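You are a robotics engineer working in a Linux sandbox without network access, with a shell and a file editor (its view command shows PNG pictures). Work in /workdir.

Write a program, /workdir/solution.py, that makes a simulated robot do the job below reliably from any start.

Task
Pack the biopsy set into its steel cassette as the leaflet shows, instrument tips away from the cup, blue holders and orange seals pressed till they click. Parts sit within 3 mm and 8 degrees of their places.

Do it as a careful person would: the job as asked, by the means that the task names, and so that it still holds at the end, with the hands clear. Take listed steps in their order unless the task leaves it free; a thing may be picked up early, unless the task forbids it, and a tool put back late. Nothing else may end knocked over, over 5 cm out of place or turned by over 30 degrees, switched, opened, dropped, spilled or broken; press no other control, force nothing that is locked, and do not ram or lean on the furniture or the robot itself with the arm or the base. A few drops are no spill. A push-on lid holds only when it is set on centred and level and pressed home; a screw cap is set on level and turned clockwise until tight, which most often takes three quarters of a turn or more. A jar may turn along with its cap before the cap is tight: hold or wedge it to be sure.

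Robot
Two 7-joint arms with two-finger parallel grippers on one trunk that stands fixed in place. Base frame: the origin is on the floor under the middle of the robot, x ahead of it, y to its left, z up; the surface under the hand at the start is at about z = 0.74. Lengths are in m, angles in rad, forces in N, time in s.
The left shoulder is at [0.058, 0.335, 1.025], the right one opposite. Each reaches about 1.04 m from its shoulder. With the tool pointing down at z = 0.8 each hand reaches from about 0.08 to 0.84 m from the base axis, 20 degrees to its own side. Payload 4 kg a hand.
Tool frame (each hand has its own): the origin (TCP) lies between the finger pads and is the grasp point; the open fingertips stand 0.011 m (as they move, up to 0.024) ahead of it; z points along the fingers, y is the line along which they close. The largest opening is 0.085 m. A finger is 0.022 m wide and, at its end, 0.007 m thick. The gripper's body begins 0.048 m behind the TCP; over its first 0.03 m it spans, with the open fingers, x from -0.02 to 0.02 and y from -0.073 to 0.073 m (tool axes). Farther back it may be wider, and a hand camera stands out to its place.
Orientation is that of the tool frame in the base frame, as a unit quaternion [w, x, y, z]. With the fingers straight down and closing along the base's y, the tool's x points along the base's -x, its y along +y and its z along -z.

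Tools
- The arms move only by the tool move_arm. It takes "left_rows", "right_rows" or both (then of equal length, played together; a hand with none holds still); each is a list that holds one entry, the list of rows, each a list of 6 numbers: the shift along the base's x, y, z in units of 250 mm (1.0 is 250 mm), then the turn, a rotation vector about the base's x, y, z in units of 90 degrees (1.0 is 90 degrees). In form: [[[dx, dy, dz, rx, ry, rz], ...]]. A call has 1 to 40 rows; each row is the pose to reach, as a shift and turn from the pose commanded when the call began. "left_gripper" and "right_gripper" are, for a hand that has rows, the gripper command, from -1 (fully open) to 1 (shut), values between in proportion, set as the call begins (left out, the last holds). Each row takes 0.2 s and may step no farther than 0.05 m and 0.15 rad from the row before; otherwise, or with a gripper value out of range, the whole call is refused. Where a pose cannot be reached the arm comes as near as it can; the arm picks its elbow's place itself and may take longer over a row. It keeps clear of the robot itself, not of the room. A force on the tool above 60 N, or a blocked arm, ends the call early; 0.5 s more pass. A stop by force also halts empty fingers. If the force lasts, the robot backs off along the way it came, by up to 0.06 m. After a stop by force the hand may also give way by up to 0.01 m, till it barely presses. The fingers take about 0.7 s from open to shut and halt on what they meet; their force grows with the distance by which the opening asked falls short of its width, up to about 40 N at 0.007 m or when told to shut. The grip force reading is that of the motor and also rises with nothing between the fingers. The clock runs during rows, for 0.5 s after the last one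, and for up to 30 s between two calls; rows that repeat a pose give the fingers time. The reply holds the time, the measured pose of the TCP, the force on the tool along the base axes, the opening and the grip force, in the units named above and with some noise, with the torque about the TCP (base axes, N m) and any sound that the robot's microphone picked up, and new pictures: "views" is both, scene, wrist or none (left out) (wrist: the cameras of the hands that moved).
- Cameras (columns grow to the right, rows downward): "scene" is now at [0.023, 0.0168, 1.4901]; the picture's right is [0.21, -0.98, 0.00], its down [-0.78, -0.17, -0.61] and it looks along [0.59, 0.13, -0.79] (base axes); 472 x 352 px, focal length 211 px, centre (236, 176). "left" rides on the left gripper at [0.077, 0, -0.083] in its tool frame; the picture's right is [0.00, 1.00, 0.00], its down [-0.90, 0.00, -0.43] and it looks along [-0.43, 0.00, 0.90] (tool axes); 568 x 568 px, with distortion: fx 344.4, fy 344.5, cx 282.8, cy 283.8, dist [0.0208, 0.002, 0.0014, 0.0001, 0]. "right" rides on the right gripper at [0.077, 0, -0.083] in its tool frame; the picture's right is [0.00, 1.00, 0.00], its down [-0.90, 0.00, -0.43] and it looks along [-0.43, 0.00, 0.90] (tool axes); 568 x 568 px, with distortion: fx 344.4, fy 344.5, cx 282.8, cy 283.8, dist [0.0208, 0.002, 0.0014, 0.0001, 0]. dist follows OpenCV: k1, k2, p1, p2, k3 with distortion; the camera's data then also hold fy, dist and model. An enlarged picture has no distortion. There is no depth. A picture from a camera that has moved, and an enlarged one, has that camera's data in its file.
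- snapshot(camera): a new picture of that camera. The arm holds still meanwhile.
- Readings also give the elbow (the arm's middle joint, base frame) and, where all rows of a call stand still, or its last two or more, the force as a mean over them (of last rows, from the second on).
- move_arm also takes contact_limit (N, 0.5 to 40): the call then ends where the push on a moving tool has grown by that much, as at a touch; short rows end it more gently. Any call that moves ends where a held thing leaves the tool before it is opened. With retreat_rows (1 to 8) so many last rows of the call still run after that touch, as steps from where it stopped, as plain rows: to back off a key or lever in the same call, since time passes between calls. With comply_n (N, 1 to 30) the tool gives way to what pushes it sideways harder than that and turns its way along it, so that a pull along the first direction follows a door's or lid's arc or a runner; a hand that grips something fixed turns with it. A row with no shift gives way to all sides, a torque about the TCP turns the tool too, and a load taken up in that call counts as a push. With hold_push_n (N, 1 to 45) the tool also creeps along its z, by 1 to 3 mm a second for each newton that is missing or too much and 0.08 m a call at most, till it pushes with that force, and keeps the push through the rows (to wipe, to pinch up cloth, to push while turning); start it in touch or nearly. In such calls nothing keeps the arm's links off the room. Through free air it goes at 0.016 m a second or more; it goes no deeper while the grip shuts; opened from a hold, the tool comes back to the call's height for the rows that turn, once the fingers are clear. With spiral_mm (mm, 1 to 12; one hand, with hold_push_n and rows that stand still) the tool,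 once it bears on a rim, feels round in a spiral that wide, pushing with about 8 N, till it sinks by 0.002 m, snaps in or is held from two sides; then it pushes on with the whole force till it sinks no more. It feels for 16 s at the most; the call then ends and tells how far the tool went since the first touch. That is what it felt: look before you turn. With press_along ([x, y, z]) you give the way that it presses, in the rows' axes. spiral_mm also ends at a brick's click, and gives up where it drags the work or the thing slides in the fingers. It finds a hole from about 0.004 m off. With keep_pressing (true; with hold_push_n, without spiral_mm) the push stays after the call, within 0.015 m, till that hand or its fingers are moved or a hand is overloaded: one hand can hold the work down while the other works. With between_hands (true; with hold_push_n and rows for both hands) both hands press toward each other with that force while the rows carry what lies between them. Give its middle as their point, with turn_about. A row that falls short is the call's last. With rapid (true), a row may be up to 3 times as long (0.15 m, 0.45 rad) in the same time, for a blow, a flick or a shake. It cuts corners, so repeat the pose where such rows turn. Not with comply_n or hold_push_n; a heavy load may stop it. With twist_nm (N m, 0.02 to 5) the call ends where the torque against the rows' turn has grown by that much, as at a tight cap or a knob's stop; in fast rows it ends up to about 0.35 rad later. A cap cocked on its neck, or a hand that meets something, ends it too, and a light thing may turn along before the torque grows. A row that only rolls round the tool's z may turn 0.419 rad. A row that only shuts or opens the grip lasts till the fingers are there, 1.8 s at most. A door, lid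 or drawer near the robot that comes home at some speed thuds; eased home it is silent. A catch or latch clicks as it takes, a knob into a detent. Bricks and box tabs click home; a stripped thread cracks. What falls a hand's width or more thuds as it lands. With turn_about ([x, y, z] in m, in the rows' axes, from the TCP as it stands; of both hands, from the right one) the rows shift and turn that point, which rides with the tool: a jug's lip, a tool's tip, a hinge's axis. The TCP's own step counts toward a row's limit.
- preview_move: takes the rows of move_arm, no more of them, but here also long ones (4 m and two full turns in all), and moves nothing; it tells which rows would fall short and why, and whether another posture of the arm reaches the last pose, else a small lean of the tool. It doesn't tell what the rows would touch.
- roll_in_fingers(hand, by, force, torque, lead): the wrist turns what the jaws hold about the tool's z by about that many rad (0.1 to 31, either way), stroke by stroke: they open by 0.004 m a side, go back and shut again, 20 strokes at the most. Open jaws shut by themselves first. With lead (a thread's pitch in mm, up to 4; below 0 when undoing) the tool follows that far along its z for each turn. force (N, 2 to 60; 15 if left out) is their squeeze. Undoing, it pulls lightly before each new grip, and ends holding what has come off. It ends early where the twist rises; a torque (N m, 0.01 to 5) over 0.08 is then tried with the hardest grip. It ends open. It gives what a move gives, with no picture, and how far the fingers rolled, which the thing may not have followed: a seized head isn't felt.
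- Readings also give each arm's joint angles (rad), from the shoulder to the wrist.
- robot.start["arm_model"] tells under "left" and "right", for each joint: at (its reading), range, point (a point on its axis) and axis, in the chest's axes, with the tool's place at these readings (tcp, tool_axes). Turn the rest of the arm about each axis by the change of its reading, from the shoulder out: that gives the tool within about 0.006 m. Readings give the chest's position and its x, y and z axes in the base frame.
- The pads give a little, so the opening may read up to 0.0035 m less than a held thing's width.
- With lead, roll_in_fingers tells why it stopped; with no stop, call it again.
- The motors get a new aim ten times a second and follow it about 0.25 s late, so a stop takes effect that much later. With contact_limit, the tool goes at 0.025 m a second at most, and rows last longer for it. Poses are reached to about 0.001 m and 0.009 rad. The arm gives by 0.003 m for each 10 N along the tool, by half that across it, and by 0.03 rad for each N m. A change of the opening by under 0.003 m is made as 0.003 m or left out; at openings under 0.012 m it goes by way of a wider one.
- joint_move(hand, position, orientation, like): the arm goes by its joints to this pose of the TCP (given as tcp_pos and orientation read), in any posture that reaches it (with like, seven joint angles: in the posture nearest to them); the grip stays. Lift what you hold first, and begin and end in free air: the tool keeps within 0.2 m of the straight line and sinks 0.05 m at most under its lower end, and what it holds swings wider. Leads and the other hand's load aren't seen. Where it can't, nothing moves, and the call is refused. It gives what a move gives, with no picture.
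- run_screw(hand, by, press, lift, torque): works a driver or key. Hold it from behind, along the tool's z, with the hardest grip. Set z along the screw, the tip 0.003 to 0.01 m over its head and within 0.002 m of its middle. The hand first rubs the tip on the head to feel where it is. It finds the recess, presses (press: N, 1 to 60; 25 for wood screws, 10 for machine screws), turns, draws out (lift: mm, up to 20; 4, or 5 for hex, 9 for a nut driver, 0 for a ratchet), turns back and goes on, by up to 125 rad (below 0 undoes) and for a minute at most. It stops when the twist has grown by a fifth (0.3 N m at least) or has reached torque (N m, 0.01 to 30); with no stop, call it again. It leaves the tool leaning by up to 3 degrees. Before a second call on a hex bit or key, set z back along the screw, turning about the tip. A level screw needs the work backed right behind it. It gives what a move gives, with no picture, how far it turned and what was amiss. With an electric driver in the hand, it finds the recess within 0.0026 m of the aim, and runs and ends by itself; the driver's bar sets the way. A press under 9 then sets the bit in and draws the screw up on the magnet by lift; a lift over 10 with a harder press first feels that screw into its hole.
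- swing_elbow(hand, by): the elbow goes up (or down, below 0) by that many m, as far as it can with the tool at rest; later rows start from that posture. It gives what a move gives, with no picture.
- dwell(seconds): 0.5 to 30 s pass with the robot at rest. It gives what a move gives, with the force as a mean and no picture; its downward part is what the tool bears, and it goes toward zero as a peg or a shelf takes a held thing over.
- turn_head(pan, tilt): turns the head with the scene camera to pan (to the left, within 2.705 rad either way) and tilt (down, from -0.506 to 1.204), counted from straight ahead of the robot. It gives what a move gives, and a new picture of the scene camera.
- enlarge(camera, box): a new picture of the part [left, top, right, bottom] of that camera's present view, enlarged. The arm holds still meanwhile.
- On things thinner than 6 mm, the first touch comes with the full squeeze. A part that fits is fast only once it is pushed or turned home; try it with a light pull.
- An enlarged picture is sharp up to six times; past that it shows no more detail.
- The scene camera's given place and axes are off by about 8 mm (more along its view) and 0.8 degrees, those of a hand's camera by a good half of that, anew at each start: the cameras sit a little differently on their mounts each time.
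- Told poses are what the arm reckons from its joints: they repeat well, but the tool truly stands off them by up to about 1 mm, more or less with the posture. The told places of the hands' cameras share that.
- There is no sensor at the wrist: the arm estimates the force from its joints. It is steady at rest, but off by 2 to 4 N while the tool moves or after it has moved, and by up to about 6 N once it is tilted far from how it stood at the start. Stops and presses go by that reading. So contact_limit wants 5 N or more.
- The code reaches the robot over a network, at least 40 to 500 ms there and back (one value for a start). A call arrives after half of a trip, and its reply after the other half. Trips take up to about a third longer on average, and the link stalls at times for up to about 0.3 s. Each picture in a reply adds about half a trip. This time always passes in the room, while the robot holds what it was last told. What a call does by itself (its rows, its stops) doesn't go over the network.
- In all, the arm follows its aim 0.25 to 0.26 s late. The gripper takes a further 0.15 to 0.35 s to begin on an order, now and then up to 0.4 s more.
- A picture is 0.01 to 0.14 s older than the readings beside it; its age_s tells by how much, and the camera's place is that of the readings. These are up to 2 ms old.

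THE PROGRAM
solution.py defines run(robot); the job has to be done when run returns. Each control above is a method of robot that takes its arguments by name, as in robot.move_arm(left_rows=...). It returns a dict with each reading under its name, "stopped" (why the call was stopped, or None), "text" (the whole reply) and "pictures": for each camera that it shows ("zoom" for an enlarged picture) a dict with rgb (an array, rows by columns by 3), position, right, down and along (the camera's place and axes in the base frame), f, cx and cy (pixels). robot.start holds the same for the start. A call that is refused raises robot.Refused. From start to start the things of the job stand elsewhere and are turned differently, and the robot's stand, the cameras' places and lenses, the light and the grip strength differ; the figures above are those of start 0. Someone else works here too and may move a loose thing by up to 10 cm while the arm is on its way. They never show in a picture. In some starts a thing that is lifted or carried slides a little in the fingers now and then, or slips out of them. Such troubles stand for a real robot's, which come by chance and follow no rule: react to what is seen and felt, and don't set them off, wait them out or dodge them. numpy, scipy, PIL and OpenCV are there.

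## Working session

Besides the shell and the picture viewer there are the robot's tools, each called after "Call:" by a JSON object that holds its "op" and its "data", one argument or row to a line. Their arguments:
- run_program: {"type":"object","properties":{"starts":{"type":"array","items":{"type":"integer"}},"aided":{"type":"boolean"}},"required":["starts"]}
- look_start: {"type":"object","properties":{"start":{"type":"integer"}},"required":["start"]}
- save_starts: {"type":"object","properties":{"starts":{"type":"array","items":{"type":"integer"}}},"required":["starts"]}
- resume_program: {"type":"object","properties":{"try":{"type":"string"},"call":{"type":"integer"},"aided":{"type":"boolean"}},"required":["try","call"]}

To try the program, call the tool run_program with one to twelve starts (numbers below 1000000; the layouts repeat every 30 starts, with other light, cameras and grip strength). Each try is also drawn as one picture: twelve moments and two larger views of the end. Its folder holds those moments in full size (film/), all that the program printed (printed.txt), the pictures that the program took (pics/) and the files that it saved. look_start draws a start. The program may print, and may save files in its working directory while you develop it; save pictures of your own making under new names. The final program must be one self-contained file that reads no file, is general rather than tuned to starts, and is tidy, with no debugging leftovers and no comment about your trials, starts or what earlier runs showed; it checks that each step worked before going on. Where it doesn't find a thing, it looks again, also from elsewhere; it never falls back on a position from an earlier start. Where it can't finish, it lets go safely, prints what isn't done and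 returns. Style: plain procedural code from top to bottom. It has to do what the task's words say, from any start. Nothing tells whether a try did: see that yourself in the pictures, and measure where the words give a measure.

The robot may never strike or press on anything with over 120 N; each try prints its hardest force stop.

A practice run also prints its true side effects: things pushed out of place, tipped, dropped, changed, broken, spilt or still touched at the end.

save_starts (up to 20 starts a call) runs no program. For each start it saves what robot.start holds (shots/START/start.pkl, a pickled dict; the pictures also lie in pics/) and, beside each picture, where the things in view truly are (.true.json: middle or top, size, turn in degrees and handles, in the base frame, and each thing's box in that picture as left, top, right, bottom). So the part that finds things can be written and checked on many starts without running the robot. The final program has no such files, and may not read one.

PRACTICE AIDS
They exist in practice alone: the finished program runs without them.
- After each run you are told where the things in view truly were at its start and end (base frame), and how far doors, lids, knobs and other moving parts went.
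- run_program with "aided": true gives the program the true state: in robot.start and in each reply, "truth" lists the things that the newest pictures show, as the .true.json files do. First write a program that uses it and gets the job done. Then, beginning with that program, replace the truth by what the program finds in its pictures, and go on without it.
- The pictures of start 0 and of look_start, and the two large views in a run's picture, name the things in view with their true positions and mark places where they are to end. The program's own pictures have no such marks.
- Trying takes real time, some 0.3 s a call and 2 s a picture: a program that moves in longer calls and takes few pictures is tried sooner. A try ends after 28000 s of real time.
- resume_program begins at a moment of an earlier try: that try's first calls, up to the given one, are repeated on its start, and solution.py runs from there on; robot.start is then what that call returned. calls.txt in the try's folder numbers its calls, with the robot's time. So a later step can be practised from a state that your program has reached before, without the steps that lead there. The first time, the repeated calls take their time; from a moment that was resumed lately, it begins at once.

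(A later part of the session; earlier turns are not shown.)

Call:
{"op": "run_program", "data": {
  "starts": [103,104,109,120,121,122,123,124],
  "aided": true
}}

```text
start 103: the program ran to its end; ended at 1556 s after 896 calls; force stops 0; side effects: none; picture: runs/027_start103/film.png
truly, at the start (base frame, m): ball probe middle [0.568, 0.154, 0.765], turned 180.0 degrees; blunt obturator middle [0.568, 0.222, 0.765], turned 180.0 degrees; tissue tamper middle [0.568, 0.12, 0.765], turned 180.0 degrees; depth gauge middle [0.567, 0.189, 0.765], turned -180.0 degrees; white guide bush middle [0.66, -0.275, 0.762], turned -90.0 degrees; black guide bush middle [0.66, -0.315, 0.762], turned -90.0 degrees; pink guide bush middle [0.503, -0.384, 0.754], turned -177.0 degrees; small steel cup middle [0.467, -0.337, 0.762], turned -90.0 degrees; steam indicator vial middle [0.542, -0.384, 0.756], turned -107.0 degrees; cassette lid middle [0.552, -0.05, 0.766], turned -90.0 degrees; notched silicone bar middle [0.714, 0.288, 0.746], turned 88.0 degrees; notched silicone bar middle [0.737, 0.163, 0.754], turned -95.0 degrees; silicone guide block middle [0.724, -0.329, 0.755], turned -128.0 degrees; tamper seal middle [0.432, 0.003, 0.748], turned 140.0 degrees; tamper seal middle [0.622, -0.33, 0.756], turned -115.0 degrees; biopsy set board middle [0.635, -0.05, 0.755], turned -90.0 degrees
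truly, at the end (base frame, m): ball probe middle [0.672, -0.006, 0.769], turned -90.0 degrees; blunt obturator middle [0.701, -0.007, 0.769], turned -90.0 degrees; tissue tamper middle [0.731, -0.007, 0.769], turned -90.0 degrees; depth gauge middle [0.761, -0.007, 0.769], turned -90.0 degrees; white guide bush middle [0.667, -0.136, 0.771], turned -90.0 degrees; black guide bush middle [0.692, -0.136, 0.771], turned 85.0 degrees; pink guide bush middle [0.718, -0.136, 0.771], turned 127.0 degrees; small steel cup middle [0.758, -0.124, 0.766], turned -1.0 degrees; steam indicator vial middle [0.696, -0.1, 0.768], turned -31.0 degrees; cassette lid middle [0.717, -0.05, 0.798], turned -90.0 degrees; notched silicone bar middle [0.716, 0.028, 0.764], turned -90.0 degrees; notched silicone bar middle [0.716, -0.056, 0.764], turned -90.0 degrees; silicone guide block middle [0.692, -0.136, 0.76], turned -90.0 degrees; tamper seal middle [0.716, 0.08, 0.8], turned -15.0 degrees; tamper seal middle [0.716, -0.18, 0.8], turned -60.0 degrees
Mishap with the bar: it slipped out of the fingers
Mishap with the bar: it slipped out of the fingers
Mishap with the green tamper: it slipped out of the fingers
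Mishap with the black bush: it slipped out of the fingers
Mishap with the seal: it slipped out of the fingers
Mishap with the seal: it slipped out of the fingers
failed: []

start 104: the program ran to its end; ended at 1412 s after 857 calls; force stops 0; side effects: none; picture: runs/027_start104/film.png
truly, at the start (base frame, m): ball probe middle [0.468, 0.254, 0.765], turned 180.0 degrees; blunt obturator middle [0.468, 0.322, 0.765], turned 180.0 degrees; tissue tamper middle [0.468, 0.22, 0.765], turned 180.0 degrees; depth gauge middle [0.467, 0.289, 0.765], turned -180.0 degrees; white guide bush middle [0.579, -0.184, 0.762], turned -122.0 degrees; black guide bush middle [0.56, -0.215, 0.762], turned -90.0 degrees; pink guide bush middle [0.625, -0.299, 0.754], turned -141.0 degrees; small steel cup middle [0.678, -0.301, 0.754], turned -44.0 degrees; steam indicator vial middle [0.561, -0.333, 0.756], turned 92.0 degrees; cassette lid middle [0.452, 0.05, 0.766], turned -90.0 degrees; notched silicone bar middle [0.607, 0.386, 0.75], turned 69.0 degrees; notched silicone bar middle [0.625, 0.25, 0.759], turned -90.0 degrees; silicone guide block middle [0.645, -0.205, 0.755], turned -90.0 degrees; tamper seal middle [0.333, -0.046, 0.748], turned 42.0 degrees; tamper seal middle [0.505, -0.21, 0.756], turned 160.0 degrees; biopsy set board middle [0.535, 0.05, 0.755], turned -90.0 degrees
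truly, at the end (base frame, m): ball probe middle [0.57, 0.091, 0.769], turned -90.0 degrees; blunt obturator middle [0.601, 0.093, 0.769], turned -90.0 degrees; tissue tamper middle [0.63, 0.094, 0.769], turned -90.0 degrees; depth gauge middle [0.661, 0.093, 0.769], turned -90.0 degrees; white guide bush middle [0.566, -0.036, 0.771], turned 109.0 degrees; pink guide bush middle [0.617, -0.036, 0.771], turned -129.0 degrees; small steel cup middle [0.658, -0.024, 0.766], turned -14.0 degrees; steam indicator vial middle [0.596, -0.001, 0.768], turned 134.0 degrees; cassette lid middle [0.616, 0.05, 0.798], turned -90.0 degrees; notched silicone bar middle [0.616, 0.043, 0.764], turned -90.0 degrees; notched silicone bar middle [0.616, 0.127, 0.764], turned -90.0 degrees; silicone guide block middle [0.591, -0.036, 0.76], turned -90.0 degrees; tamper seal middle [0.615, -0.081, 0.8], turned -172.0 degrees
Mishap with the bar: it slipped out of the fingers
Mishap with the bar: it slipped out of the fingers
Mishap with the purple gauge: it slipped out of the fingers
Mishap with the green tamper: it slipped out of the fingers
Mishap with the red probe: it slipped out of the fingers
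Mishap with the white bush: it slipped out of the fingers
Mishap with the vial: it slipped out of the fingers
failed: []

start 109: the program ran to its end; ended at 1789 s after 950 calls; force stops 0; side effects: none; picture: runs/027_start109/film.png
truly, at the start (base frame, m): ball probe middle [0.518, 0.204, 0.765], turned 180.0 degrees; blunt obturator middle [0.518, 0.272, 0.765], turned 180.0 degrees; tissue tamper middle [0.518, 0.17, 0.765], turned 180.0 degrees; depth gauge middle [0.517, 0.239, 0.765], turned -180.0 degrees; white guide bush middle [0.61, -0.225, 0.762], turned -90.0 degrees; black guide bush middle [0.61, -0.265, 0.762], turned -90.0 degrees; pink guide bush middle [0.755, -0.391, 0.754], turned 130.0 degrees; small steel cup middle [0.735, -0.341, 0.754], turned -18.0 degrees; steam indicator vial middle [0.386, 0.084, 0.756], turned 76.0 degrees; cassette lid middle [0.502, 0.0, 0.766], turned -90.0 degrees; notched silicone bar middle [0.765, 0.263, 0.753], turned 0.0 degrees; notched silicone bar middle [0.547, 0.362, 0.746], turned 58.0 degrees; silicone guide block middle [0.678, -0.227, 0.755], turned 126.0 degrees; tamper seal middle [0.423, -0.321, 0.748], turned -82.0 degrees; tamper seal middle [0.645, -0.334, 0.748], turned 141.0 degrees; biopsy set board middle [0.585, 0.0, 0.755], turned -90.0 degrees
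truly, at the end (base frame, m): ball probe middle [0.621, 0.045, 0.769], turned -90.0 degrees; blunt obturator middle [0.651, 0.046, 0.769], turned -90.0 degrees; tissue tamper middle [0.681, 0.044, 0.769], turned -90.0 degrees; depth gauge middle [0.711, 0.044, 0.769], turned -90.0 degrees; white guide bush middle [0.617, -0.085, 0.771], turned -113.0 degrees; black guide bush middle [0.642, -0.086, 0.771], turned -75.0 degrees; pink guide bush middle [0.667, -0.085, 0.771], turned -147.0 degrees; small steel cup middle [0.708, -0.073, 0.766], turned -2.0 degrees; steam indicator vial middle [0.645, -0.049, 0.768], turned 61.0 degrees; cassette lid middle [0.666, 0.0, 0.798], turned -90.0 degrees; notched silicone bar middle [0.666, -0.006, 0.764], turned 90.0 degrees; notched silicone bar middle [0.666, 0.078, 0.764], turned 90.0 degrees; silicone guide block middle [0.642, -0.086, 0.76], turned 90.0 degrees; tamper seal middle [0.666, -0.13, 0.8], turned 162.0 degrees
Mishap with the green tamper: it slipped out of the fingers
Mishap with the yellow obturator: it slipped out of the fingers
Mishap with the red probe: it slipped out of the fingers
Mishap with the pink bush: it slipped out of the fingers
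Mishap with the lid: it slipped out of the fingers
failed: []

start 120: the program ran to its end; ended at 1785 s after 968 calls; force stops 0; side effects: none; picture: runs/027_start120/film.png
truly, at the start (base frame, m): ball probe middle [0.568, 0.304, 0.765], turned 180.0 degrees; blunt obturator middle [0.568, 0.372, 0.765], turned 180.0 degrees; tissue tamper middle [0.568, 0.27, 0.765], turned 180.0 degrees; depth gauge middle [0.567, 0.339, 0.765], turned -180.0 degrees; white guide bush middle [0.698, -0.125, 0.762], turned -74.0 degrees; black guide bush middle [0.688, -0.179, 0.762], turned -104.0 degrees; pink guide bush middle [0.44, -0.068, 0.754], turned -98.0 degrees; small steel cup middle [0.536, -0.139, 0.762], turned -21.0 degrees; steam indicator vial middle [0.555, -0.226, 0.756], turned 132.0 degrees; cassette lid middle [0.552, 0.1, 0.766], turned -90.0 degrees; notched silicone bar middle [0.585, 0.497, 0.746], turned -177.0 degrees; notched silicone bar middle [0.703, 0.387, 0.754], turned -51.0 degrees; silicone guide block middle [0.772, -0.184, 0.755], turned -132.0 degrees; tamper seal middle [0.477, -0.087, 0.756], turned 2.0 degrees; tamper seal middle [0.618, -0.276, 0.748], turned 166.0 degrees; biopsy set board middle [0.635, 0.1, 0.755], turned -90.0 degrees
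truly, at the end (base frame, m): ball probe middle [0.671, 0.144, 0.769], turned -90.0 degrees; blunt obturator middle [0.7, 0.145, 0.769], turned -90.0 degrees; tissue tamper middle [0.73, 0.144, 0.769], turned -90.0 degrees; depth gauge middle [0.76, 0.143, 0.769], turned -90.0 degrees; white guide bush middle [0.666, 0.014, 0.771], turned 23.0 degrees; pink guide bush middle [0.716, 0.014, 0.771], turned -157.0 degrees; small steel cup middle [0.757, 0.026, 0.766], turned -137.0 degrees; steam indicator vial middle [0.696, 0.05, 0.768], turned 148.0 degrees; cassette lid middle [0.715, 0.1, 0.798], turned -90.0 degrees; notched silicone bar middle [0.715, 0.094, 0.764], turned 90.0 degrees; notched silicone bar middle [0.715, 0.178, 0.764], turned 90.0 degrees; silicone guide block middle [0.691, 0.014, 0.76], turned -90.0 degrees; tamper seal middle [0.715, -0.03, 0.8], turned -12.0 degrees
Mishap with the bar: it is no longer there
Mishap with the purple gauge: it slipped out of the fingers
Mishap with the yellow obturator: it slipped out of the fingers
Mishap with the white bush: it slipped out of the fingers
Mishap with the pink bush: it slipped out of the fingers
Mishap with the cup: it slipped out of the fingers
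Mishap with the cup: it slipped out of the fingers
Mishap with the lid: it slipped out of the fingers
Mishap with the seal: it slipped out of the fingers
failed: []

start 121: the program ran to its end; ended at 1566 s after 891 calls; force stops 0; side effects: none; picture: runs/027_start121/film.png
truly, at the start (base frame, m): ball probe middle [0.518, 0.204, 0.765], turned 180.0 degrees; blunt obturator middle [0.518, 0.272, 0.765], turned 180.0 degrees; tissue tamper middle [0.518, 0.17, 0.765], turned 180.0 degrees; depth gauge middle [0.517, 0.239, 0.765], turned -180.0 degrees; white guide bush middle [0.637, -0.269, 0.762], turned -70.0 degrees; black guide bush middle [0.698, -0.305, 0.746], turned 3.0 degrees; pink guide bush middle [0.388, 0.012, 0.754], turned 171.0 degrees; small steel cup middle [0.645, -0.189, 0.762], turned -73.0 degrees; steam indicator vial middle [0.469, -0.241, 0.764], turned 176.0 degrees; cassette lid middle [0.502, 0.0, 0.766], turned -90.0 degrees; notched silicone bar middle [0.407, 0.241, 0.752], turned 180.0 degrees; notched silicone bar middle [0.689, 0.246, 0.754], turned 140.0 degrees; silicone guide block middle [0.695, -0.255, 0.755], turned -90.0 degrees; tamper seal middle [0.834, -0.301, 0.748], turned -116.0 degrees; tamper seal middle [0.531, -0.271, 0.756], turned -179.0 degrees; biopsy set board middle [0.585, 0.0, 0.755], turned -90.0 degrees
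truly, at the end (base frame, m): ball probe middle [0.62, 0.045, 0.769], turned -90.0 degrees; blunt obturator middle [0.65, 0.043, 0.769], turned -90.0 degrees; tissue tamper middle [0.68, 0.044, 0.769], turned -90.0 degrees; depth gauge middle [0.709, 0.045, 0.769], turned -90.0 degrees; white guide bush middle [0.615, -0.085, 0.771], turned -13.0 degrees; black guide bush middle [0.64, -0.086, 0.771], turned 50.0 degrees; pink guide bush middle [0.665, -0.085, 0.771], turned 84.0 degrees; small steel cup middle [0.706, -0.074, 0.766], turned -34.0 degrees; steam indicator vial middle [0.644, -0.05, 0.768], turned -156.0 degrees; cassette lid middle [0.665, 0.0, 0.798], turned -90.0 degrees; notched silicone bar middle [0.665, 0.079, 0.764], turned -90.0 degrees; notched silicone bar middle [0.664, -0.005, 0.764], turned 90.0 degrees; silicone guide block middle [0.64, -0.085, 0.76], turned -90.0 degrees; tamper seal middle [0.664, -0.129, 0.8], turned 125.0 degrees
Mishap with the yellow obturator: it slipped out of the fingers
Mishap with the white bush: it slipped out of the fingers
Mishap with the cup: it slipped out of the fingers
Mishap with the seal: it slipped out of the fingers
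Mishap with the seal: no grip reaches it
Mishap with the seal: it slipped out of the fingers
failed: []

start 122: the program ran to its end; ended at 1867 s after 1089 calls; force stops 0; side effects: none; picture: runs/027_start122/film.png
truly, at the start (base frame, m): ball probe middle [0.518, 0.254, 0.765], turned 180.0 degrees; blunt obturator middle [0.518, 0.322, 0.765], turned 180.0 degrees; tissue tamper middle [0.518, 0.22, 0.765], turned 180.0 degrees; depth gauge middle [0.517, 0.289, 0.765], turned -180.0 degrees; white guide bush middle [0.61, -0.175, 0.762], turned -90.0 degrees; black guide bush middle [0.571, -0.251, 0.754], turned -171.0 degrees; pink guide bush middle [0.492, -0.274, 0.754], turned -139.0 degrees; small steel cup middle [0.835, -0.27, 0.754], turned 22.0 degrees; steam indicator vial middle [0.753, -0.218, 0.764], turned 77.0 degrees; cassette lid middle [0.502, 0.05, 0.766], turned -90.0 degrees; notched silicone bar middle [0.629, 0.365, 0.752], turned 90.0 degrees; notched silicone bar middle [0.495, 0.462, 0.746], turned -69.0 degrees; silicone guide block middle [0.695, -0.205, 0.755], turned -90.0 degrees; tamper seal middle [0.399, -0.072, 0.748], turned -176.0 degrees; tamper seal middle [0.465, -0.33, 0.748], turned 138.0 degrees; biopsy set board middle [0.585, 0.05, 0.755], turned -90.0 degrees
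truly, at the end (base frame, m): ball probe middle [0.621, 0.094, 0.769], turned -90.0 degrees; blunt obturator middle [0.65, 0.094, 0.769], turned -90.0 degrees; tissue tamper middle [0.68, 0.093, 0.769], turned -90.0 degrees; depth gauge middle [0.71, 0.093, 0.769], turned -90.0 degrees; small steel cup middle [0.707, -0.025, 0.766], turned 21.0 degrees; cassette lid middle [0.621, 0.052, 0.798], turned -90.0 degrees; notched silicone bar middle [0.665, 0.044, 0.764], turned -90.0 degrees; notched silicone bar middle [0.665, 0.128, 0.764], turned 90.0 degrees; silicone guide block middle [0.64, -0.036, 0.76], turned -90.0 degrees; tamper seal middle [0.399, -0.072, 0.748], turned -176.0 degrees; tamper seal middle [0.465, -0.33, 0.748], turned 138.0 degrees
Mishap with the red probe: it slipped out of the fingers
Mishap with the pink bush: it slipped out of the fingers
Mishap with the vial: it slipped out of the fingers
Mishap with the lid: it slipped out of the fingers
Mishap with the lid: it is nowhere to be seen
Mishap with the lid: it is nowhere to be seen
Mishap with the lid: it is nowhere to be seen
Mishap with the lid: it is nowhere to be seen
Mishap with the lid: it is nowhere to be seen
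failed: ['lid']

start 123: the program ran to its end; ended at 1598 s after 813 calls; force stops 0; side effects: none; picture: runs/027_start123/film.png
truly, at the start (base frame, m): ball probe middle [0.518, 0.204, 0.765], turned 180.0 degrees; blunt obturator middle [0.518, 0.272, 0.765], turned 180.0 degrees; tissue tamper middle [0.518, 0.17, 0.765], turned 180.0 degrees; depth gauge middle [0.517, 0.239, 0.765], turned -180.0 degrees; white guide bush middle [0.655, -0.22, 0.762], turned -35.0 degrees; black guide bush middle [0.69, -0.297, 0.754], turned 59.0 degrees; pink guide bush middle [0.404, -0.171, 0.754], turned -131.0 degrees; small steel cup middle [0.723, -0.177, 0.762], turned 75.0 degrees; steam indicator vial middle [0.4, -0.026, 0.756], turned -43.0 degrees; cassette lid middle [0.502, 0.0, 0.766], turned -90.0 degrees; notched silicone bar middle [0.389, 0.154, 0.746], turned -8.0 degrees; notched silicone bar middle [0.657, 0.301, 0.753], turned 90.0 degrees; silicone guide block middle [0.695, -0.255, 0.755], turned -90.0 degrees; tamper seal middle [0.545, -0.33, 0.748], turned 43.0 degrees; tamper seal middle [0.565, -0.379, 0.748], turned 127.0 degrees; biopsy set board middle [0.585, 0.0, 0.755], turned -90.0 degrees
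truly, at the end (base frame, m): ball probe middle [0.621, 0.044, 0.769], turned -90.0 degrees; blunt obturator middle [0.65, 0.044, 0.769], turned -91.0 degrees; tissue tamper middle [0.68, 0.044, 0.769], turned -90.0 degrees; depth gauge middle [0.71, 0.043, 0.769], turned -90.0 degrees; white guide bush middle [0.616, -0.085, 0.771], turned -65.0 degrees; black guide bush middle [0.641, -0.086, 0.771], turned 81.0 degrees; pink guide bush middle [0.666, -0.085, 0.771], turned 41.0 degrees; small steel cup middle [0.707, -0.073, 0.766], turned 76.0 degrees; steam indicator vial middle [0.644, -0.05, 0.768], turned 33.0 degrees; cassette lid middle [0.665, 0.001, 0.798], turned -90.0 degrees; notched silicone bar middle [0.665, -0.006, 0.764], turned 90.0 degrees; notched silicone bar middle [0.665, 0.078, 0.764], turned -90.0 degrees; silicone guide block middle [0.64, -0.085, 0.76], turned -90.0 degrees; tamper seal middle [0.664, -0.13, 0.8], turned 76.0 degrees
Mishap with the bar: it slipped out of the fingers
Mishap with the red probe: it slipped out of the fingers
Mishap with the white bush: it slipped out of the fingers
Mishap with the pink bush: it slipped out of the fingers
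Mishap with the seal: it slipped out of the fingers
failed: []

start 124: the program ran to its end; ended at 1369 s after 762 calls; force stops 0; side effects: none; picture: runs/027_start124/film.png
truly, at the start (base frame, m): ball probe middle [0.568, 0.254, 0.765], turned 180.0 degrees; blunt obturator middle [0.568, 0.322, 0.765], turned 180.0 degrees; tissue tamper middle [0.568, 0.22, 0.765], turned 180.0 degrees; depth gauge middle [0.567, 0.289, 0.765], turned -180.0 degrees; white guide bush middle [0.66, -0.175, 0.762], turned -90.0 degrees; black guide bush middle [0.675, -0.231, 0.762], turned 171.0 degrees; pink guide bush middle [0.566, -0.312, 0.754], turned -18.0 degrees; small steel cup middle [0.862, -0.29, 0.754], turned 47.0 degrees; steam indicator vial middle [0.448, 0.056, 0.756], turned 50.0 degrees; cassette lid middle [0.552, 0.05, 0.766], turned -90.0 degrees; notched silicone bar middle [0.572, 0.425, 0.746], turned -6.0 degrees; notched silicone bar middle [0.784, 0.424, 0.746], turned -34.0 degrees; silicone guide block middle [0.745, -0.205, 0.755], turned -90.0 degrees; tamper seal middle [0.438, 0.175, 0.748], turned -148.0 degrees; tamper seal middle [0.434, -0.144, 0.748], turned -118.0 degrees; biopsy set board middle [0.635, 0.05, 0.755], turned -90.0 degrees
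truly, at the end (base frame, m): ball probe middle [0.67, 0.093, 0.769], turned -90.0 degrees; blunt obturator middle [0.7, 0.093, 0.769], turned -90.0 degrees; tissue tamper middle [0.73, 0.093, 0.769], turned -90.0 degrees; depth gauge middle [0.76, 0.091, 0.769], turned -90.0 degrees; white guide bush middle [0.665, -0.036, 0.771], turned -113.0 degrees; black guide bush middle [0.69, -0.036, 0.771], turned 173.0 degrees; pink guide bush middle [0.715, -0.037, 0.771], turned -49.0 degrees; small steel cup middle [0.757, -0.025, 0.766], turned 46.0 degrees; steam indicator vial middle [0.695, 0.0, 0.768], turned 47.0 degrees; cassette lid middle [0.714, 0.049, 0.798], turned -90.0 degrees; notched silicone bar middle [0.715, 0.127, 0.764], turned 90.0 degrees; notched silicone bar middle [0.715, 0.043, 0.764], turned 90.0 degrees; silicone guide block middle [0.69, -0.036, 0.76], turned -90.0 degrees; tamper seal middle [0.715, 0.179, 0.8], turned 104.0 degrees; tamper seal middle [0.714, -0.081, 0.8], turned -93.0 degrees
Mishap with the purple gauge: it slipped out of the fingers
Mishap with the yellow obturator: it slipped out of the fingers
Mishap with the vial: it slipped out of the fingers
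Mishap with the seal: it slipped out of the fingers
failed: []
```

```bash
cd /workdir && ls && cat build.sh && wc -l src/*.py && tail -60 runs/027_start122/log.txt
```

```text
__pycache__
ask1.py
ast1.py
bu1.py
bu2.py
bu3.py
bu4.py
bu5.py
bu6.py
build.sh
cal1.py
cal2.py
cal3.py
cal4.py
cal5.py
cam1.py
cam2.py
cas6.pkl
cb1.py
cb2.py
chk1.py
chk2.py
cup1.py
cup2.py
cup3.py
cup4.py
cup5.py
d1.py
det1.py
dev.py
e.py
ed.py
emp.py
er1.py
ev.sh
ex1.py
ex2.py
ex3.py
final_candidate.py
fit1.py
fix10.py
hs.py
ih.py
ih1.py
ih2.py
inj.py
leaf1.py
leaf2.py
leaf3.py
lf1.py
lf2.py
lf3.py
lf4.py
lg.sh
lib0.py
lk1.py
ls1.py
m.png
m1.png
m2.png
mc.py
meas1.py
meas2.py
meas3.py
meas4.py
meas5.py
mont.py
mv.py
off.py
ov.py
ph1.py
pics
plan1.py
plan2.py
plan3.py
qd.py
rank.py
reg.py
runs
rv.py
sc1.py
set1.py
shots
slide1.py
sm.py
solution.py
src
src_022
src_023
src_024
src_025
src_026
st1.py
st2.py
start0
stk.py
tab.py
tab2.py
tr.py
tune.py
tune2.py
us1.py
vm.py
vv.py
wb.py
wr.py
#!/bin/bash
cd /workdir
if [ "$1" = "-f" ]; then cat src/[a-s]_*.py src/z_run.py | grep -v '#D$' > solution.py
else cat src/[a-s]_*.py src/${1:-z_run.py} > solution.py; fi
python3 -m py_compile solution.py && wc -l solution.py
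  105 src/a_base.py
  142 src/b_shapes.py
  258 src/c_arm.py
  211 src/d_cam.py
  295 src/e_see.py
  159 src/f_find.py
  189 src/g_plan.py
  130 src/h_hand.py
  218 src/i_pack.py
   36 src/t_capture.py
   84 src/t_drop.py
   64 src/z_run.py
 1891 total
1766.7   199     photo 240 right
1766.7   201 stock seal 0.90 [400, -72, 749]; seal 0.86 [466, -331, 748]
1766.7   201 stock seal 0.90 [400, -72, 749]; seal 0.86 [466, -331, 748]
1766.7   201 stock seal 0.91 [466, -331, 748]; seal 0.90 [400, -72, 749]
1766.7   202 stock seal 0.95 [400, -72, 749]; seal 0.86 [466, -331, 748]
1772.9   202      r [359.4, -519.1, 1029.4] [1.3, 4.6, -31.8] err [-0.6, 0.9, -0.6] F [0.6, -1.2, 1.4] w 0.0853 0.0 stops so far: 1
1777.9   202      l [719.6, 69.5, 1016.0] [-3.5, -17.8, -21.9] err [-0.9, 0.0, -0.7] F [-0.8, -0.7, 1.0] w 0.0853 0.0 stops so far: 1
1779.2   202     photo 241 left
1781.9   202      l [715.4, 323.3, 1015.9] [-0.1, -17.8, -1.5] err [-0.6, 0.7, -0.8] F [-0.4, -1.0, 0.4] w 0.0853 0.1 stops so far: 1
1783.2   202     photo 242 left
1786.1   202      l [415.4, 322.7, 1016.4] [-0.2, -18.0, -2.2] err [-0.7, 0.2, -0.3] F [-0.3, -0.6, 0.7] w 0.0853 0.0 stops so far: 1
1787.4   202     photo 243 left
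1790.2   202      l [425.2, 78.6, 1015.9] [-5.8, -17.4, -35.0] err [-0.7, 0.4, -0.8] F [-0.6, -2.4, 1.0] w 0.0853 0.1 stops so far: 1
1791.5   202     photo 244 left
1791.5   203 stock seal 0.95 [400, -72, 749]; seal 0.86 [466, -331, 748]
1791.5   204 stock seal 0.95 [400, -72, 749]; seal 0.86 [466, -331, 748]
1791.5   204 stock seal 0.95 [400, -72, 749]; seal 0.86 [466, -331, 748]
1791.5   206 stock seal 0.93 [400, -72, 749]; seal 0.86 [466, -331, 748]
1798.8   206      l [358.9, 520.9, 1029.6] [-1.7, 4.9, 31.6] err [-1.1, 0.9, -0.4] F [-1.1, -0.4, 0.2] w 0.0853 0.1 stops so far: 1
1804.2   206      r [736.6, 40.0, 1010.2] [6.9, -27.4, 28.2] err [-0.4, 1.6, -0.6] F [-1.4, -1.1, 1.1] w 0.0853 0.0 stops so far: 1
1805.5   206     photo 245 right
1808.2   206      r [716.3, -223.3, 1017.4] [1.4, -18.3, 9.2] err [-0.6, 1.4, -0.3] F [-0.5, -0.3, 0.8] w 0.0853 0.0 stops so far: 1
1809.5   206     photo 246 right
1812.5   206      r [417.6, -230.1, 1017.7] [2.4, -18.2, 15.8] err [-0.3, 1.0, -0.0] F [0.3, -0.9, 1.1] w 0.0853 0.0 stops so far: 1
1813.7   206     photo 247 right
1816.5   206      r [427.1, 20.2, 1017.2] [6.7, -17.3, 43.1] err [-0.7, 2.1, -0.5] F [-0.2, -0.9, 1.0] w 0.0853 0.1 stops so far: 1
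1817.8   206     photo 248 right
1817.8   207 stock seal 0.93 [400, -72, 749]; seal 0.86 [466, -331, 748]
1817.8   207 stock seal 0.93 [400, -72, 749]; seal 0.86 [466, -331, 748]
1817.8   207 stock seal 0.92 [400, -72, 749]; seal 0.87 [466, -331, 748]
1817.8   209 stock seal 0.94 [400, -72, 749]; seal 0.87 [466, -331, 748]
1825.7   209      r [359.5, -519.2, 1030.0] [1.5, 4.8, -31.9] err [-0.5, 0.8, 0.0] F [0.0, -1.4, 1.1] w 0.0853 0.0 stops so far: 1
1829.7   209      l [634.5, 314.6, 1016.4] [-0.6, -17.9, -2.4] err [-1.6, 1.3, -0.3] F [-0.7, -2.0, 1.5] w 0.0853 0.0 stops so far: 1
1831.0   209     photo 249 left
1833.7   209      l [637.4, 565.3, 1016.5] [3.2, -17.8, 21.3] err [-1.0, 1.5, -0.2] F [0.6, -2.0, 1.1] w 0.0853 0.0 stops so far: 1
1835.0   209     photo 250 left
1838.0   210      l [343.1, 552.8, 1016.0] [5.5, -17.6, 36.5] err [-1.5, 1.3, -0.7] F [-0.4, -0.5, 0.8] w 0.0853 0.0 stops so far: 1
1839.2   210     photo 251 left
1841.9   210      l [334.7, 315.4, 1016.4] [-0.7, -18.1, -4.6] err [-1.5, 1.2, -0.3] F [-0.3, -0.7, 0.2] w 0.0853 0.0 stops so far: 1
1843.2   210     photo 252 left
1843.2   210 stock seal 0.94 [400, -72, 749]; seal 0.87 [466, -331, 748]
1843.2   210 stock seal 0.94 [400, -72, 749]; seal 0.87 [466, -331, 748]
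1843.2   210 stock seal 0.94 [400, -72, 749]; seal 0.87 [466, -331, 748]
1843.2   210 stock seal 0.94 [400, -72, 749]; seal 0.87 [466, -331, 748]
1845.8   210      l [359.4, 521.4, 1029.6] [-1.4, 5.1, 31.5] err [-0.6, 1.4, -0.4] F [0.1, -1.2, 1.2] w 0.0853 0.1 stops so far: 1
1849.5   210      r [636.9, -214.4, 1017.6] [2.0, -18.0, 10.9] err [-0.2, 2.3, -0.1] F [0.3, -1.6, 1.3] w 0.0853 0.1 stops so far: 1
1850.8   210     photo 253 right
1853.7   210      r [638.2, -465.0, 1017.7] [-2.0, -18.3, -12.9] err [-0.9, 1.1, -0.0] F [-0.3, -1.8, 1.3] w 0.0853 0.2 stops so far: 1
1855.0   210     photo 254 right
1857.9   210      r [342.3, -456.4, 1017.3] [-3.9, -18.2, -24.0] err [-0.1, 1.8, -0.4] F [-0.3, -1.9, 0.6] w 0.0853 0.0 stops so far: 1
1859.2   210     photo 255 right
1861.7   210      r [338.4, -223.1, 1017.8] [3.4, -18.1, 20.7] err [-0.6, 2.4, 0.1] F [-0.6, -0.6, 1.1] w 0.0853 0.0 stops so far: 1
1863.0   210     photo 256 right
1863.0   211 stock seal 0.94 [400, -72, 749]; seal 0.87 [466, -331, 748]
1863.0   211 stock seal 0.94 [400, -72, 749]; seal 0.87 [466, -331, 748]
1863.0   211 stock seal 0.94 [400, -72, 749]; seal 0.87 [466, -331, 748]
1863.0   211 stock seal 0.91 [400, -72, 749]; seal 0.87 [466, -330, 749]
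1863.0   211 TROUBLE lid it is nowhere to be seen
1863.0   211 FAILED lid: it is nowhere to be seen
1866.7   211      r [359.3, -518.7, 1029.9] [1.4, 4.5, -31.7] err [-0.7, 1.3, -0.1] F [0.8, -1.7, 1.1] w 0.0853 0.1 stops so far: 1
```

```bash
cd /workdir && cat src/a_base.py src/e_see.py
```

```text
"""Packs the biopsy set into its cassette in the order of the leaflet.

The hand cameras are first calibrated on the holes in the cassette's floor. Then each part is found by
fitting its shape to two pictures, gripped (and turned upright if need be), felt into its seat, pressed
home, and checked by its click or by sight.

Poses are 4 x 4 matrices in the base frame and lengths are in m; shapes are written in mm.
"""
import itertools
import pickle, time  #D

import cv2
import numpy as np
from scipy.optimize import least_squares
from scipy.spatial import ConvexHull, cKDTree
from scipy.spatial.transform import Rotation

MM = 0.001
X, Y, Z = np.eye(3)
HANDS = ("left", "right")
SIDE = {"left": 1, "right": -1}

# What is known at the moment:
#   reply, aim, clicks            the last readings, each hand's commanded pose, the count of clicks heard
#   lens, mount, skew, balance    each hand's camera as told, and the corrections of its pose and colours
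#   cassette, board, leaflet      the poses of the fixtures
#   loose, held, packed           the parts on the table, in each hand and in the cassette
#   refuted, doubts               sightings that proved false and grips that failed
state = {}


class Trouble(Exception):
    """A step did not work out and has to be tried afresh."""


def note(*words):  #D
    with open("log.txt", "a") as f:  #D
        print("%6.1f" % state.get("reply", {}).get("time", 0), "%5.0f" % time.process_time(), *words, file=f)  #D
def brief(pose):  #D
    return "%s %s" % (np.round(pose[:3, 3] / MM, 1).tolist(), np.round(np.degrees(rotvec(pose)), 1).tolist())  #D
TRUE = {"white bush": "white guide bush", "black bush": "black guide bush", "pink bush": "pink guide bush", "cup": "small steel cup", "vial": "steam indicator vial", "seal": "tamper seal", "block": "silicone guide block", "bar": "notched silicone bar", "lid": "cassette lid", "purple gauge": "depth gauge", "red probe": "ball probe", "green tamper": "tissue tamper", "yellow obturator": "blunt obturator"}  #D
def versus(name, pose):  #D
    c = SHAPES[name]["corners"]  #D
    centre = apply(pose, (c.max(0) + c.min(0)) / 2)  #D
    ts = [t for t in state.get("truth") or [] if t["name"] == TRUE[name]]  #D
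    if not ts: return ""  #D
    t = min(ts, key=lambda t: length(centre - t["centre"]))  #D
    return "TRUE est-true %s yaw %s tilt %s (est %.1f)" % (np.round((centre - t["centre"]) / MM, 1).tolist(), t["yaw"], t["tilt"], angle_between(pose[:3, 2], Z))  #D
# ---------------------------------------------------------------- geometry

def shift(x=0.0, y=0.0, z=0.0):
    pose = np.eye(4)
    pose[:3, 3] = x, y, z
    return pose


def spin(vector):
    pose = np.eye(4)
    pose[:3, :3] = cv2.Rodrigues(np.asarray(vector, float))[0]
    return pose


def turn(axis, degrees):
    return spin(axis * np.radians(degrees))


def rotvec(pose):
    return Rotation.from_matrix(pose[:3, :3]).as_rotvec()


def inverse(pose):
    return np.linalg.inv(pose)


def apply(pose, points):
    return points @ pose[:3, :3].T + pose[:3, 3]


def placed_at(pose, point):
    pose = pose.copy()
    pose[:3, 3] = point
    return pose


def length(vectors):
    return np.linalg.norm(vectors, axis=-1)


def unit(vectors):
    return vectors / np.maximum(length(vectors), 1e-12)[..., None]


def heading(vector):
    return np.degrees(np.arctan2(vector[1], vector[0]))


def angle_between(a, b):
    return np.degrees(np.arccos(np.clip(unit(a) @ unit(b), -1, 1)))


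def nudge(step):
    """The small motion made of three shifts and a rotation vector."""
    return shift(*step[:3]) @ spin(step[3:6])


# ---------------------------------------------------------------- finding things in pictures

# The quality of a fit is the share of a shape's edges that the pictures show.
POOR_FIT, FAIR_FIT, GOOD_FIT = 0.42, 0.48, 0.6


def hidden(points, eye, things):
    """Which points these things keep from the eye's sight."""
    covered = np.zeros(len(points), bool)
    for name, pose in things:
        local = apply(inverse(pose), points)
        sight = apply(inverse(pose), eye) - local
        for piece in SHAPES[name]["solids"]:
            normals, offsets = piece["planes"][:, :3].T, piece["planes"][:, 3]
            rate = sight @ normals + 1e-12
            crossing = -(local @ normals + offsets + 0.15 * MM) / rate
            covered |= np.where(rate > 0, crossing, 1).min(axis=1) > np.where(rate < 0, crossing, 0).max(axis=1)
    return covered


def in_sight(view, points, things):
    pixels = project(view, points)
    seen = ((pixels > 4) & (pixels < len(view["rgb"]) - 5)).all(axis=1)
    seen[seen] = ~hidden(points[seen], view["camera"][:3, 3], [*things, *fingers(view["tool"], view["width"])])
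    return seen


def outline(view, name, pose):
    """The points of a shape's outline and creases that a view shows, and the edges' directions there."""
    points, directions, n1, n2 = SHAPES[name]["edges"].transpose(1, 0, 2)
    sight = apply(inverse(pose), view["camera"][:3, 3]) - points
    faces = (n1 * sight).sum(axis=1) > 0, (n2 * sight).sum(axis=1) > 0
    shown = (faces[0] != faces[1]) | (faces[0] & ((n1 * n2).sum(axis=1) < 0.5))
    points, directions = apply(pose, points[shown]), directions[shown] @ pose[:3, :3].T
    shown = ~hidden(points, view["camera"][:3, 3], [(name, pose)])
    return points[shown], directions[shown]


def edge_offsets(view, pixels, normals, reach):
    """How far along its normal each pixel's edge lies, within `reach` pixels, and how distinct it is."""
    stride = max(reach / 6, 0.5)
    steps = np.arange(-9, 10) * stride
    image = cv2.GaussianBlur(view["rgb"], (0, 0), max(0.6, 0.7 * stride))
    along = np.c_[-normals[:, 1], normals[:, 0]] * stride
    profile = sum(cv2.remap(image, np.float32((pixels + k * along)[:, None] + steps[:, None] * normals[:, None]),
                            None, cv2.INTER_LINEAR, borderMode=cv2.BORDER_REPLICATE) for k in (-2, 0, 2)) / 3
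    slope = length(profile[:, 2:] - profile[:, :-2]) / (length(profile.mean(axis=1))[:, None] + 40)
    before, at, after = slope[:, :-2], slope[:, 1:-1], slope[:, 2:]
    peaks = np.where((at >= before) & (at > after), at, 0)
    best = (peaks / (peaks + 0.08) * np.exp(-(steps[2:-2] / stride / 7) ** 2)).argmax(axis=1)
    before, at, after, peak = (a[np.arange(len(best)), best] for a in (before, at, after, peaks))
    offsets = steps[2:-2][best] + 0.5 * stride * (after - before) / np.maximum(2 * at - before - after, 1e-6)
    return np.clip(offsets, -8 * stride, 8 * stride), peak ** 2 / (peak ** 2 + 0.03 ** 2)


def refine(views, name, pose, slack, reaches=(4, 2.5, 1.5, 1), axes=np.eye(4), screens=()):
    """Draws a shape onto the edges in the views. Returns its pose and the share of its edges found.

    slack tells how far it may be off along the axes (mm) and about them (degrees).
    """
    slack = np.array(slack) * ([MM] * 3 + [np.pi / 180] * 3)
    frame, start, total = placed_at(axes, apply(pose, SHAPES[name]["middle"])), pose, np.zeros(6)
    for reach in reaches:
        rows, missing, lever = [], 0, placed_at(axes, apply(pose, SHAPES[name]["middle"]))
        for view in views:
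            points, directions = outline(view, name, pose)
            seen = in_sight(view, points, screens)
            points, directions, missing = points[seen], directions[seen], missing + np.sum(~seen)
            if len(points) < 12:
                continue
            pixels, scale = project(view, points), pixel_size(view, frame[:3, 3]) / MM
            normals = unit(project(view, points + MM * directions) - pixels) @ [[0, 1], [-1, 0]]
            offsets, weights = edge_offsets(view, pixels, normals, reach / scale)
            nudged = [apply(lever @ nudge(step) @ inverse(lever), points) for step in np.eye(6) * 1e-5]
            slopes = [((project(view, moved) - pixels) * normals).sum(axis=1) for moved in nudged]
            rows.append(np.c_[np.transpose(slopes) * 1e5 * scale * slack, offsets * scale, weights,
                              np.full(len(points), max(0.25, 0.7 * scale))])
        if not rows:
            return pose, 0.0
        rows = np.vstack(rows)
        slopes, offsets, weights, fine = rows[:, :6], *rows[:, 6:].T
        step = np.zeros(6)
        for tolerance in (0.6 * reach, 0.4 * reach, 0.25 * reach, 0.2 * reach):
            trust = weights / (1 + ((offsets - slopes @ step) / tolerance) ** 2) ** 2 / tolerance ** 2 * 30 / len(rows)
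            step = np.linalg.solve(slopes.T * trust @ slopes + np.eye(6), slopes.T * trust @ offsets - total)
        total += step
        pose = frame @ nudge(total * slack) @ inverse(frame) @ start
    return pose, np.sum(weights * np.exp(-((offsets - slopes @ step) / (2 * fine)) ** 2)) / (len(rows) + 0.25 * missing)


def likeness(rgb, colour):
    """How well pixels match a colour, from 0 to 1; shade counts for little."""
    wanted = np.log(np.float32(colour) + 10)
    excess = np.log(np.maximum(rgb, 0) + 10) - wanted
    shade = excess.mean(axis=-1)
    hue = length(excess - shade[..., None]) / (0.07 + 0.3 * length(wanted - wanted.mean()))
    return np.exp(-hue ** 2 - (shade / 0.6) ** 2)


def colour_match(view, name, pose):
    """How well the coloured solid of a part agrees with the picture."""
    part = SHAPES[name]
    points = apply(pose, part["middle"] + 0.7 * (part["solids"][0]["edges"][:, 0] - part["middle"]))
    pixels = project(view, points[in_sight(view, points, [])]).round().astype(int)
    return likeness(view["rgb"][pixels[:, 1], pixels[:, 0]], part["colour"]).mean() if len(pixels) else 0.0


def ground_at(point, name=None):
    """The height at which a part rests there: on its stand, the cassette's floor, the board or the table."""
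    x, y, _ = apply(inverse(state["board"]), point) / MM
    if name in INSTRUMENTS and abs(x + 74) < 15 and abs(y - 221) < 60:
        level = 17.7
    elif name == "lid" and abs(x + 83) < 40 and abs(y) < 40:
        level = 16
    elif abs(x - 80) < 70 and abs(y) < 115:
        level = 12
    else:
        level = 8 if abs(x) < 170 and abs(y) < 290 else 0
    return state["board"][2, 3] + level * MM


def stood(name, orientation, spot):
    """The pose of a shape that stands on the ground with its middle over a spot."""
    middle, corners = (apply(orientation, SHAPES[name][key]) for key in ("middle", "corners"))
    return placed_at(orientation, [*(spot - middle)[:2], ground_at(spot, name) - corners[:, 2].min()])


def stood_in_line(view, name, orientation, pixel):
    """The same, with its middle on the ray through a pixel."""
    pose = stood(name, orientation, cast(view, pixel, state["board"][2, 3] + 15 * MM)[0])
    return stood(name, orientation, cast(view, pixel, apply(pose, SHAPES[name]["middle"])[2])[0])


def edge_field(view, plane, half, pixel):
    """The strength and direction of the edges on a plane, as two channels of the doubled angle."""
    image = np.log(cv2.GaussianBlur(rectify(view, view["rgb"], plane, half, pixel), (0, 0), 0.7) + 25)
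    slope = (cv2.Sobel(image, cv2.CV_32F, 1, 0) + 1j * cv2.Sobel(image, cv2.CV_32F, 0, 1)) / 8
    field = (slope ** 2).sum(axis=2) / ((np.abs(slope) ** 2).sum(axis=2) + 0.025 ** 2)
    return np.float32(np.dstack([field.real, field.imag]))


def scan(view, name, pixel, orientations, reach):
    """Slides a shape's outline about a pixel in each orientation. Returns scores and poses, best first."""
    level = shift(*cast(view, pixel, state["board"][2, 3] + 8 * MM)[0])
    cell = np.clip(SHAPES[name]["size"] / 110, 0.7 * MM, 2 * MM)
    radius, leeway = int((0.62 * SHAPES[name]["size"] + 16 * MM) / cell), int(reach / cell)
    field = edge_field(view, level, (radius + leeway) * cell, cell)
    results = []
    for orientation in orientations:
        points, directions = outline(view, name, stood_in_line(view, name, orientation, pixel))
        a, b = ((cast(view, project(view, p), level[2, 3]) - level[:3, 3]) / cell
                for p in (points, points + MM * directions))
        doubled = 2 * np.arctan2((b - a)[:, 1], (b - a)[:, 0])
        cells = np.clip(a[:, :2].round().astype(int) + radius, 0, 2 * radius)
        kernel = np.zeros((2 * radius + 1, 2 * radius + 1, 2), np.float32)
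        np.add.at(kernel, (cells[:, 1], cells[:, 0]), -np.c_[np.cos(doubled), np.sin(doubled)] / len(points))
        _, score, _, (u, v) = cv2.minMaxLoc(cv2.matchTemplate(field, kernel, cv2.TM_CCORR))
        spot = apply(level, np.array([u - leeway, v - leeway, 0]) * cell)
        results.append((score, stood_in_line(view, name, orientation, project(view, spot))))
    return sorted(results, key=lambda result: -result[0])


def coloured_spots(view, name):
    """The pixels at which a part's colour gathers in a patch of about its size."""
    middle = cast(view, [len(view["rgb"]) / 2] * 2, state["board"][2, 3] + 15 * MM)[0]
    scale = pixel_size(view, middle)
    small = cv2.resize(view["rgb"], None, fx=0.5, fy=0.5, interpolation=cv2.INTER_AREA)
    like = likeness(small, SHAPES[name]["colour"])
    sigma = np.ptp(SHAPES[name]["solids"][0]["corners"], axis=0).max() / 4 / (2 * scale)
    gathered = cv2.GaussianBlur(like, (0, 0), sigma) - cv2.GaussianBlur(like, (0, 0), 2.5 * sigma)
    peaks = (gathered >= cv2.dilate(gathered, np.ones((2 * int(1.5 * sigma) + 3,) * 2))) & (gathered > 0.025)
    pixels = (np.argwhere(peaks)[np.argsort(-gathered[peaks]), ::-1] * 2 + 0.5).reshape(-1, 2)
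    spots = cast(view, pixels, middle[2])
    along = apply(inverse(state["board"]), spots)[:, 0]
    on_table = (along > -0.215) & (along < 0.37) & in_sight(view, spots, screens())
    return pixels[on_table][:14 if name in ("cup", "white bush") else 6]


def middle_of(name, pose):
    return apply(pose, SHAPES[name]["middle"])


def core(name, pose):
    """Points inside the coloured solid of a part."""
    return apply(pose, 0.8 * SHAPES[name]["solids"][0]["edges"][:, 0] + 0.2 * SHAPES[name]["middle"])


def overlap(first, second):
    """Whether two things, each a name and a pose, claim the same room."""
    gap = cKDTree(core(*first)).query(core(*second))[0].min()
    return gap < 2.5 * MM or length(middle_of(*first) - middle_of(*second)) < 11 * MM


def possible(name, pose, solids):
    """Whether a part could be there: on the table, and inside no fixture and no packed part."""
    upper = core(name, pose)
    upper = upper[upper[:, 2] >= np.percentile(upper[:, 2], 75)]
    return (apply(inverse(state["board"]), middle_of(name, pose))[0] > -0.212 and gaps(upper, solids).min() > -0.5 * MM
            and not any(overlap((name, pose), thing) for thing in packed_things() if thing[0] == name))


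def screens():
    return [thing for thing in fixtures() if thing[0] in ("walls", "leaflet")]


def fit_loose(views, name, pose):
    """Fits a part. A wrong colour counts against the fit, and so does a pose that other things mimic easily."""
    tilt = 7 if name in ("bar", "block") else 4
    pose, quality = refine(views, name, pose, (5, 5, 3, tilt, tilt, 5), screens=screens())
    quality *= min(1, 0.4 + max(colour_match(view, name, pose) for view in views))
    part = {"name": name, "pose": pose, "quality": quality}
    lying_cup = name == "cup" and pose[2, 2] < 0.5 and (len(views) == 1 or in_cassette(part))
    if lying_cup or (name != "bar" and pose[2, 2] < -0.7):
        part["quality"] *= 0.8
    return part


def guess_poses(view, name, any_way_up):
    """Level poses on the ground in which a part would explain a patch of its colour, the likeliest first."""
    size = SHAPES[name]["size"]
    step, guesses = int(np.clip(0.6 / size, 3, 15)), []
    for pixel in coloured_spots(view, name):
        for rest, period in RESTS[KIND[name]][:3 if any_way_up else 1 if name == "cup" else 2]:
            orientations = [turn(Z, yaw) @ rest for yaw in range(0, period, step)]
            ranked = scan(view, name, pixel, orientations, 0.2 * size + 6 * MM)
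            ranked = [r for r in ranked if r[0] > 0.55 * ranked[0][0]]
            while ranked:
                guesses.append(ranked[0])
                ranked = [r for r in ranked if angle_between(r[1][:3, 2], ranked[0][1][:3, 2]) > 65]
    return [pose for score, pose in sorted(guesses, key=lambda guess: -guess[0])
            if score > 0.2 and colour_match(view, name, pose) > 0.15]


def detect(view, name, any_way_up=False):
    """All that looks like this part in a view."""
    solids = obstacles(fixtures() + packed_things())
    found = [fit_loose([view], name, pose) for pose in guess_poses(view, name, any_way_up)
             if possible(name, pose, solids)]
    return [part for part in found if part["quality"] > 0.3 and possible(name, part["pose"], solids)]


def steps_left():
    return [step for step in STEPS if not any(np.array_equal(step[1], place) for _, place in state["packed"])]


def count_loose(name):
    """How many parts of this name are not yet packed."""
    return [step[0] for step in steps_left()].count(name)


def in_cassette(part):
    x, y, _ = np.abs(apply(inverse(state["cassette"]), middle_of(part["name"], part["pose"])))
    return x < 0.08 and y < 0.145


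def is_refuted(part):
    name = part["name"]
    return any(old["name"] == name and length(middle_of(name, old["pose"]) - middle_of(name, part["pose"])) < 10 * MM
               and part["quality"] < old["quality"] + 0.1 for old in state["refuted"])


def remember(found):
    """Keeps, of the old and the new sightings, the best that agree with the set and with each other.

    The cassette is full of edges, so a sighting in it counts for less.
    """
    kept = []
    for part in sorted(found + state["loose"], key=lambda part: 0.2 * in_cassette(part) - part["quality"]):
        name = part["name"]
        if not is_refuted(part) and [k["name"] for k in kept].count(name) < count_loose(name) and not any(
                overlap((name, part["pose"]), (k["name"], k["pose"])) for k in kept):
            kept.append(part)
    state["loose"] = kept


def forget(part):
    state["loose"] = [kept for kept in state["loose"] if kept is not part]


def refute(part):
    """Drops a sighting that proved false; only a clearly better one is believed at that spot."""
    forget(part)
    state["refuted"].append({**part, "quality": min(part["quality"], GOOD_FIT)})


def take_stock(view, but=None, any_way_up=None):
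    """Brings the list of loose parts up to date with a view; what it fails to show counts as doubtful."""
    for part in state["loose"]:
        if part["name"] != but and in_sight(view, core(part["name"], part["pose"]), screens()).mean() > 0.8:
            part["quality"] = max(0.2, fit_loose([view], part["name"], part["pose"])["quality"])
    remember([part for name in KIND if name != but and count_loose(name)
              for part in detect(view, name, name == any_way_up)])
    note("stock", "; ".join("%s %.2f %s" % (p["name"], p["quality"], np.round(middle_of(p["name"], p["pose"]) / MM).astype(int).tolist()) for p in state["loose"]))  #D
```

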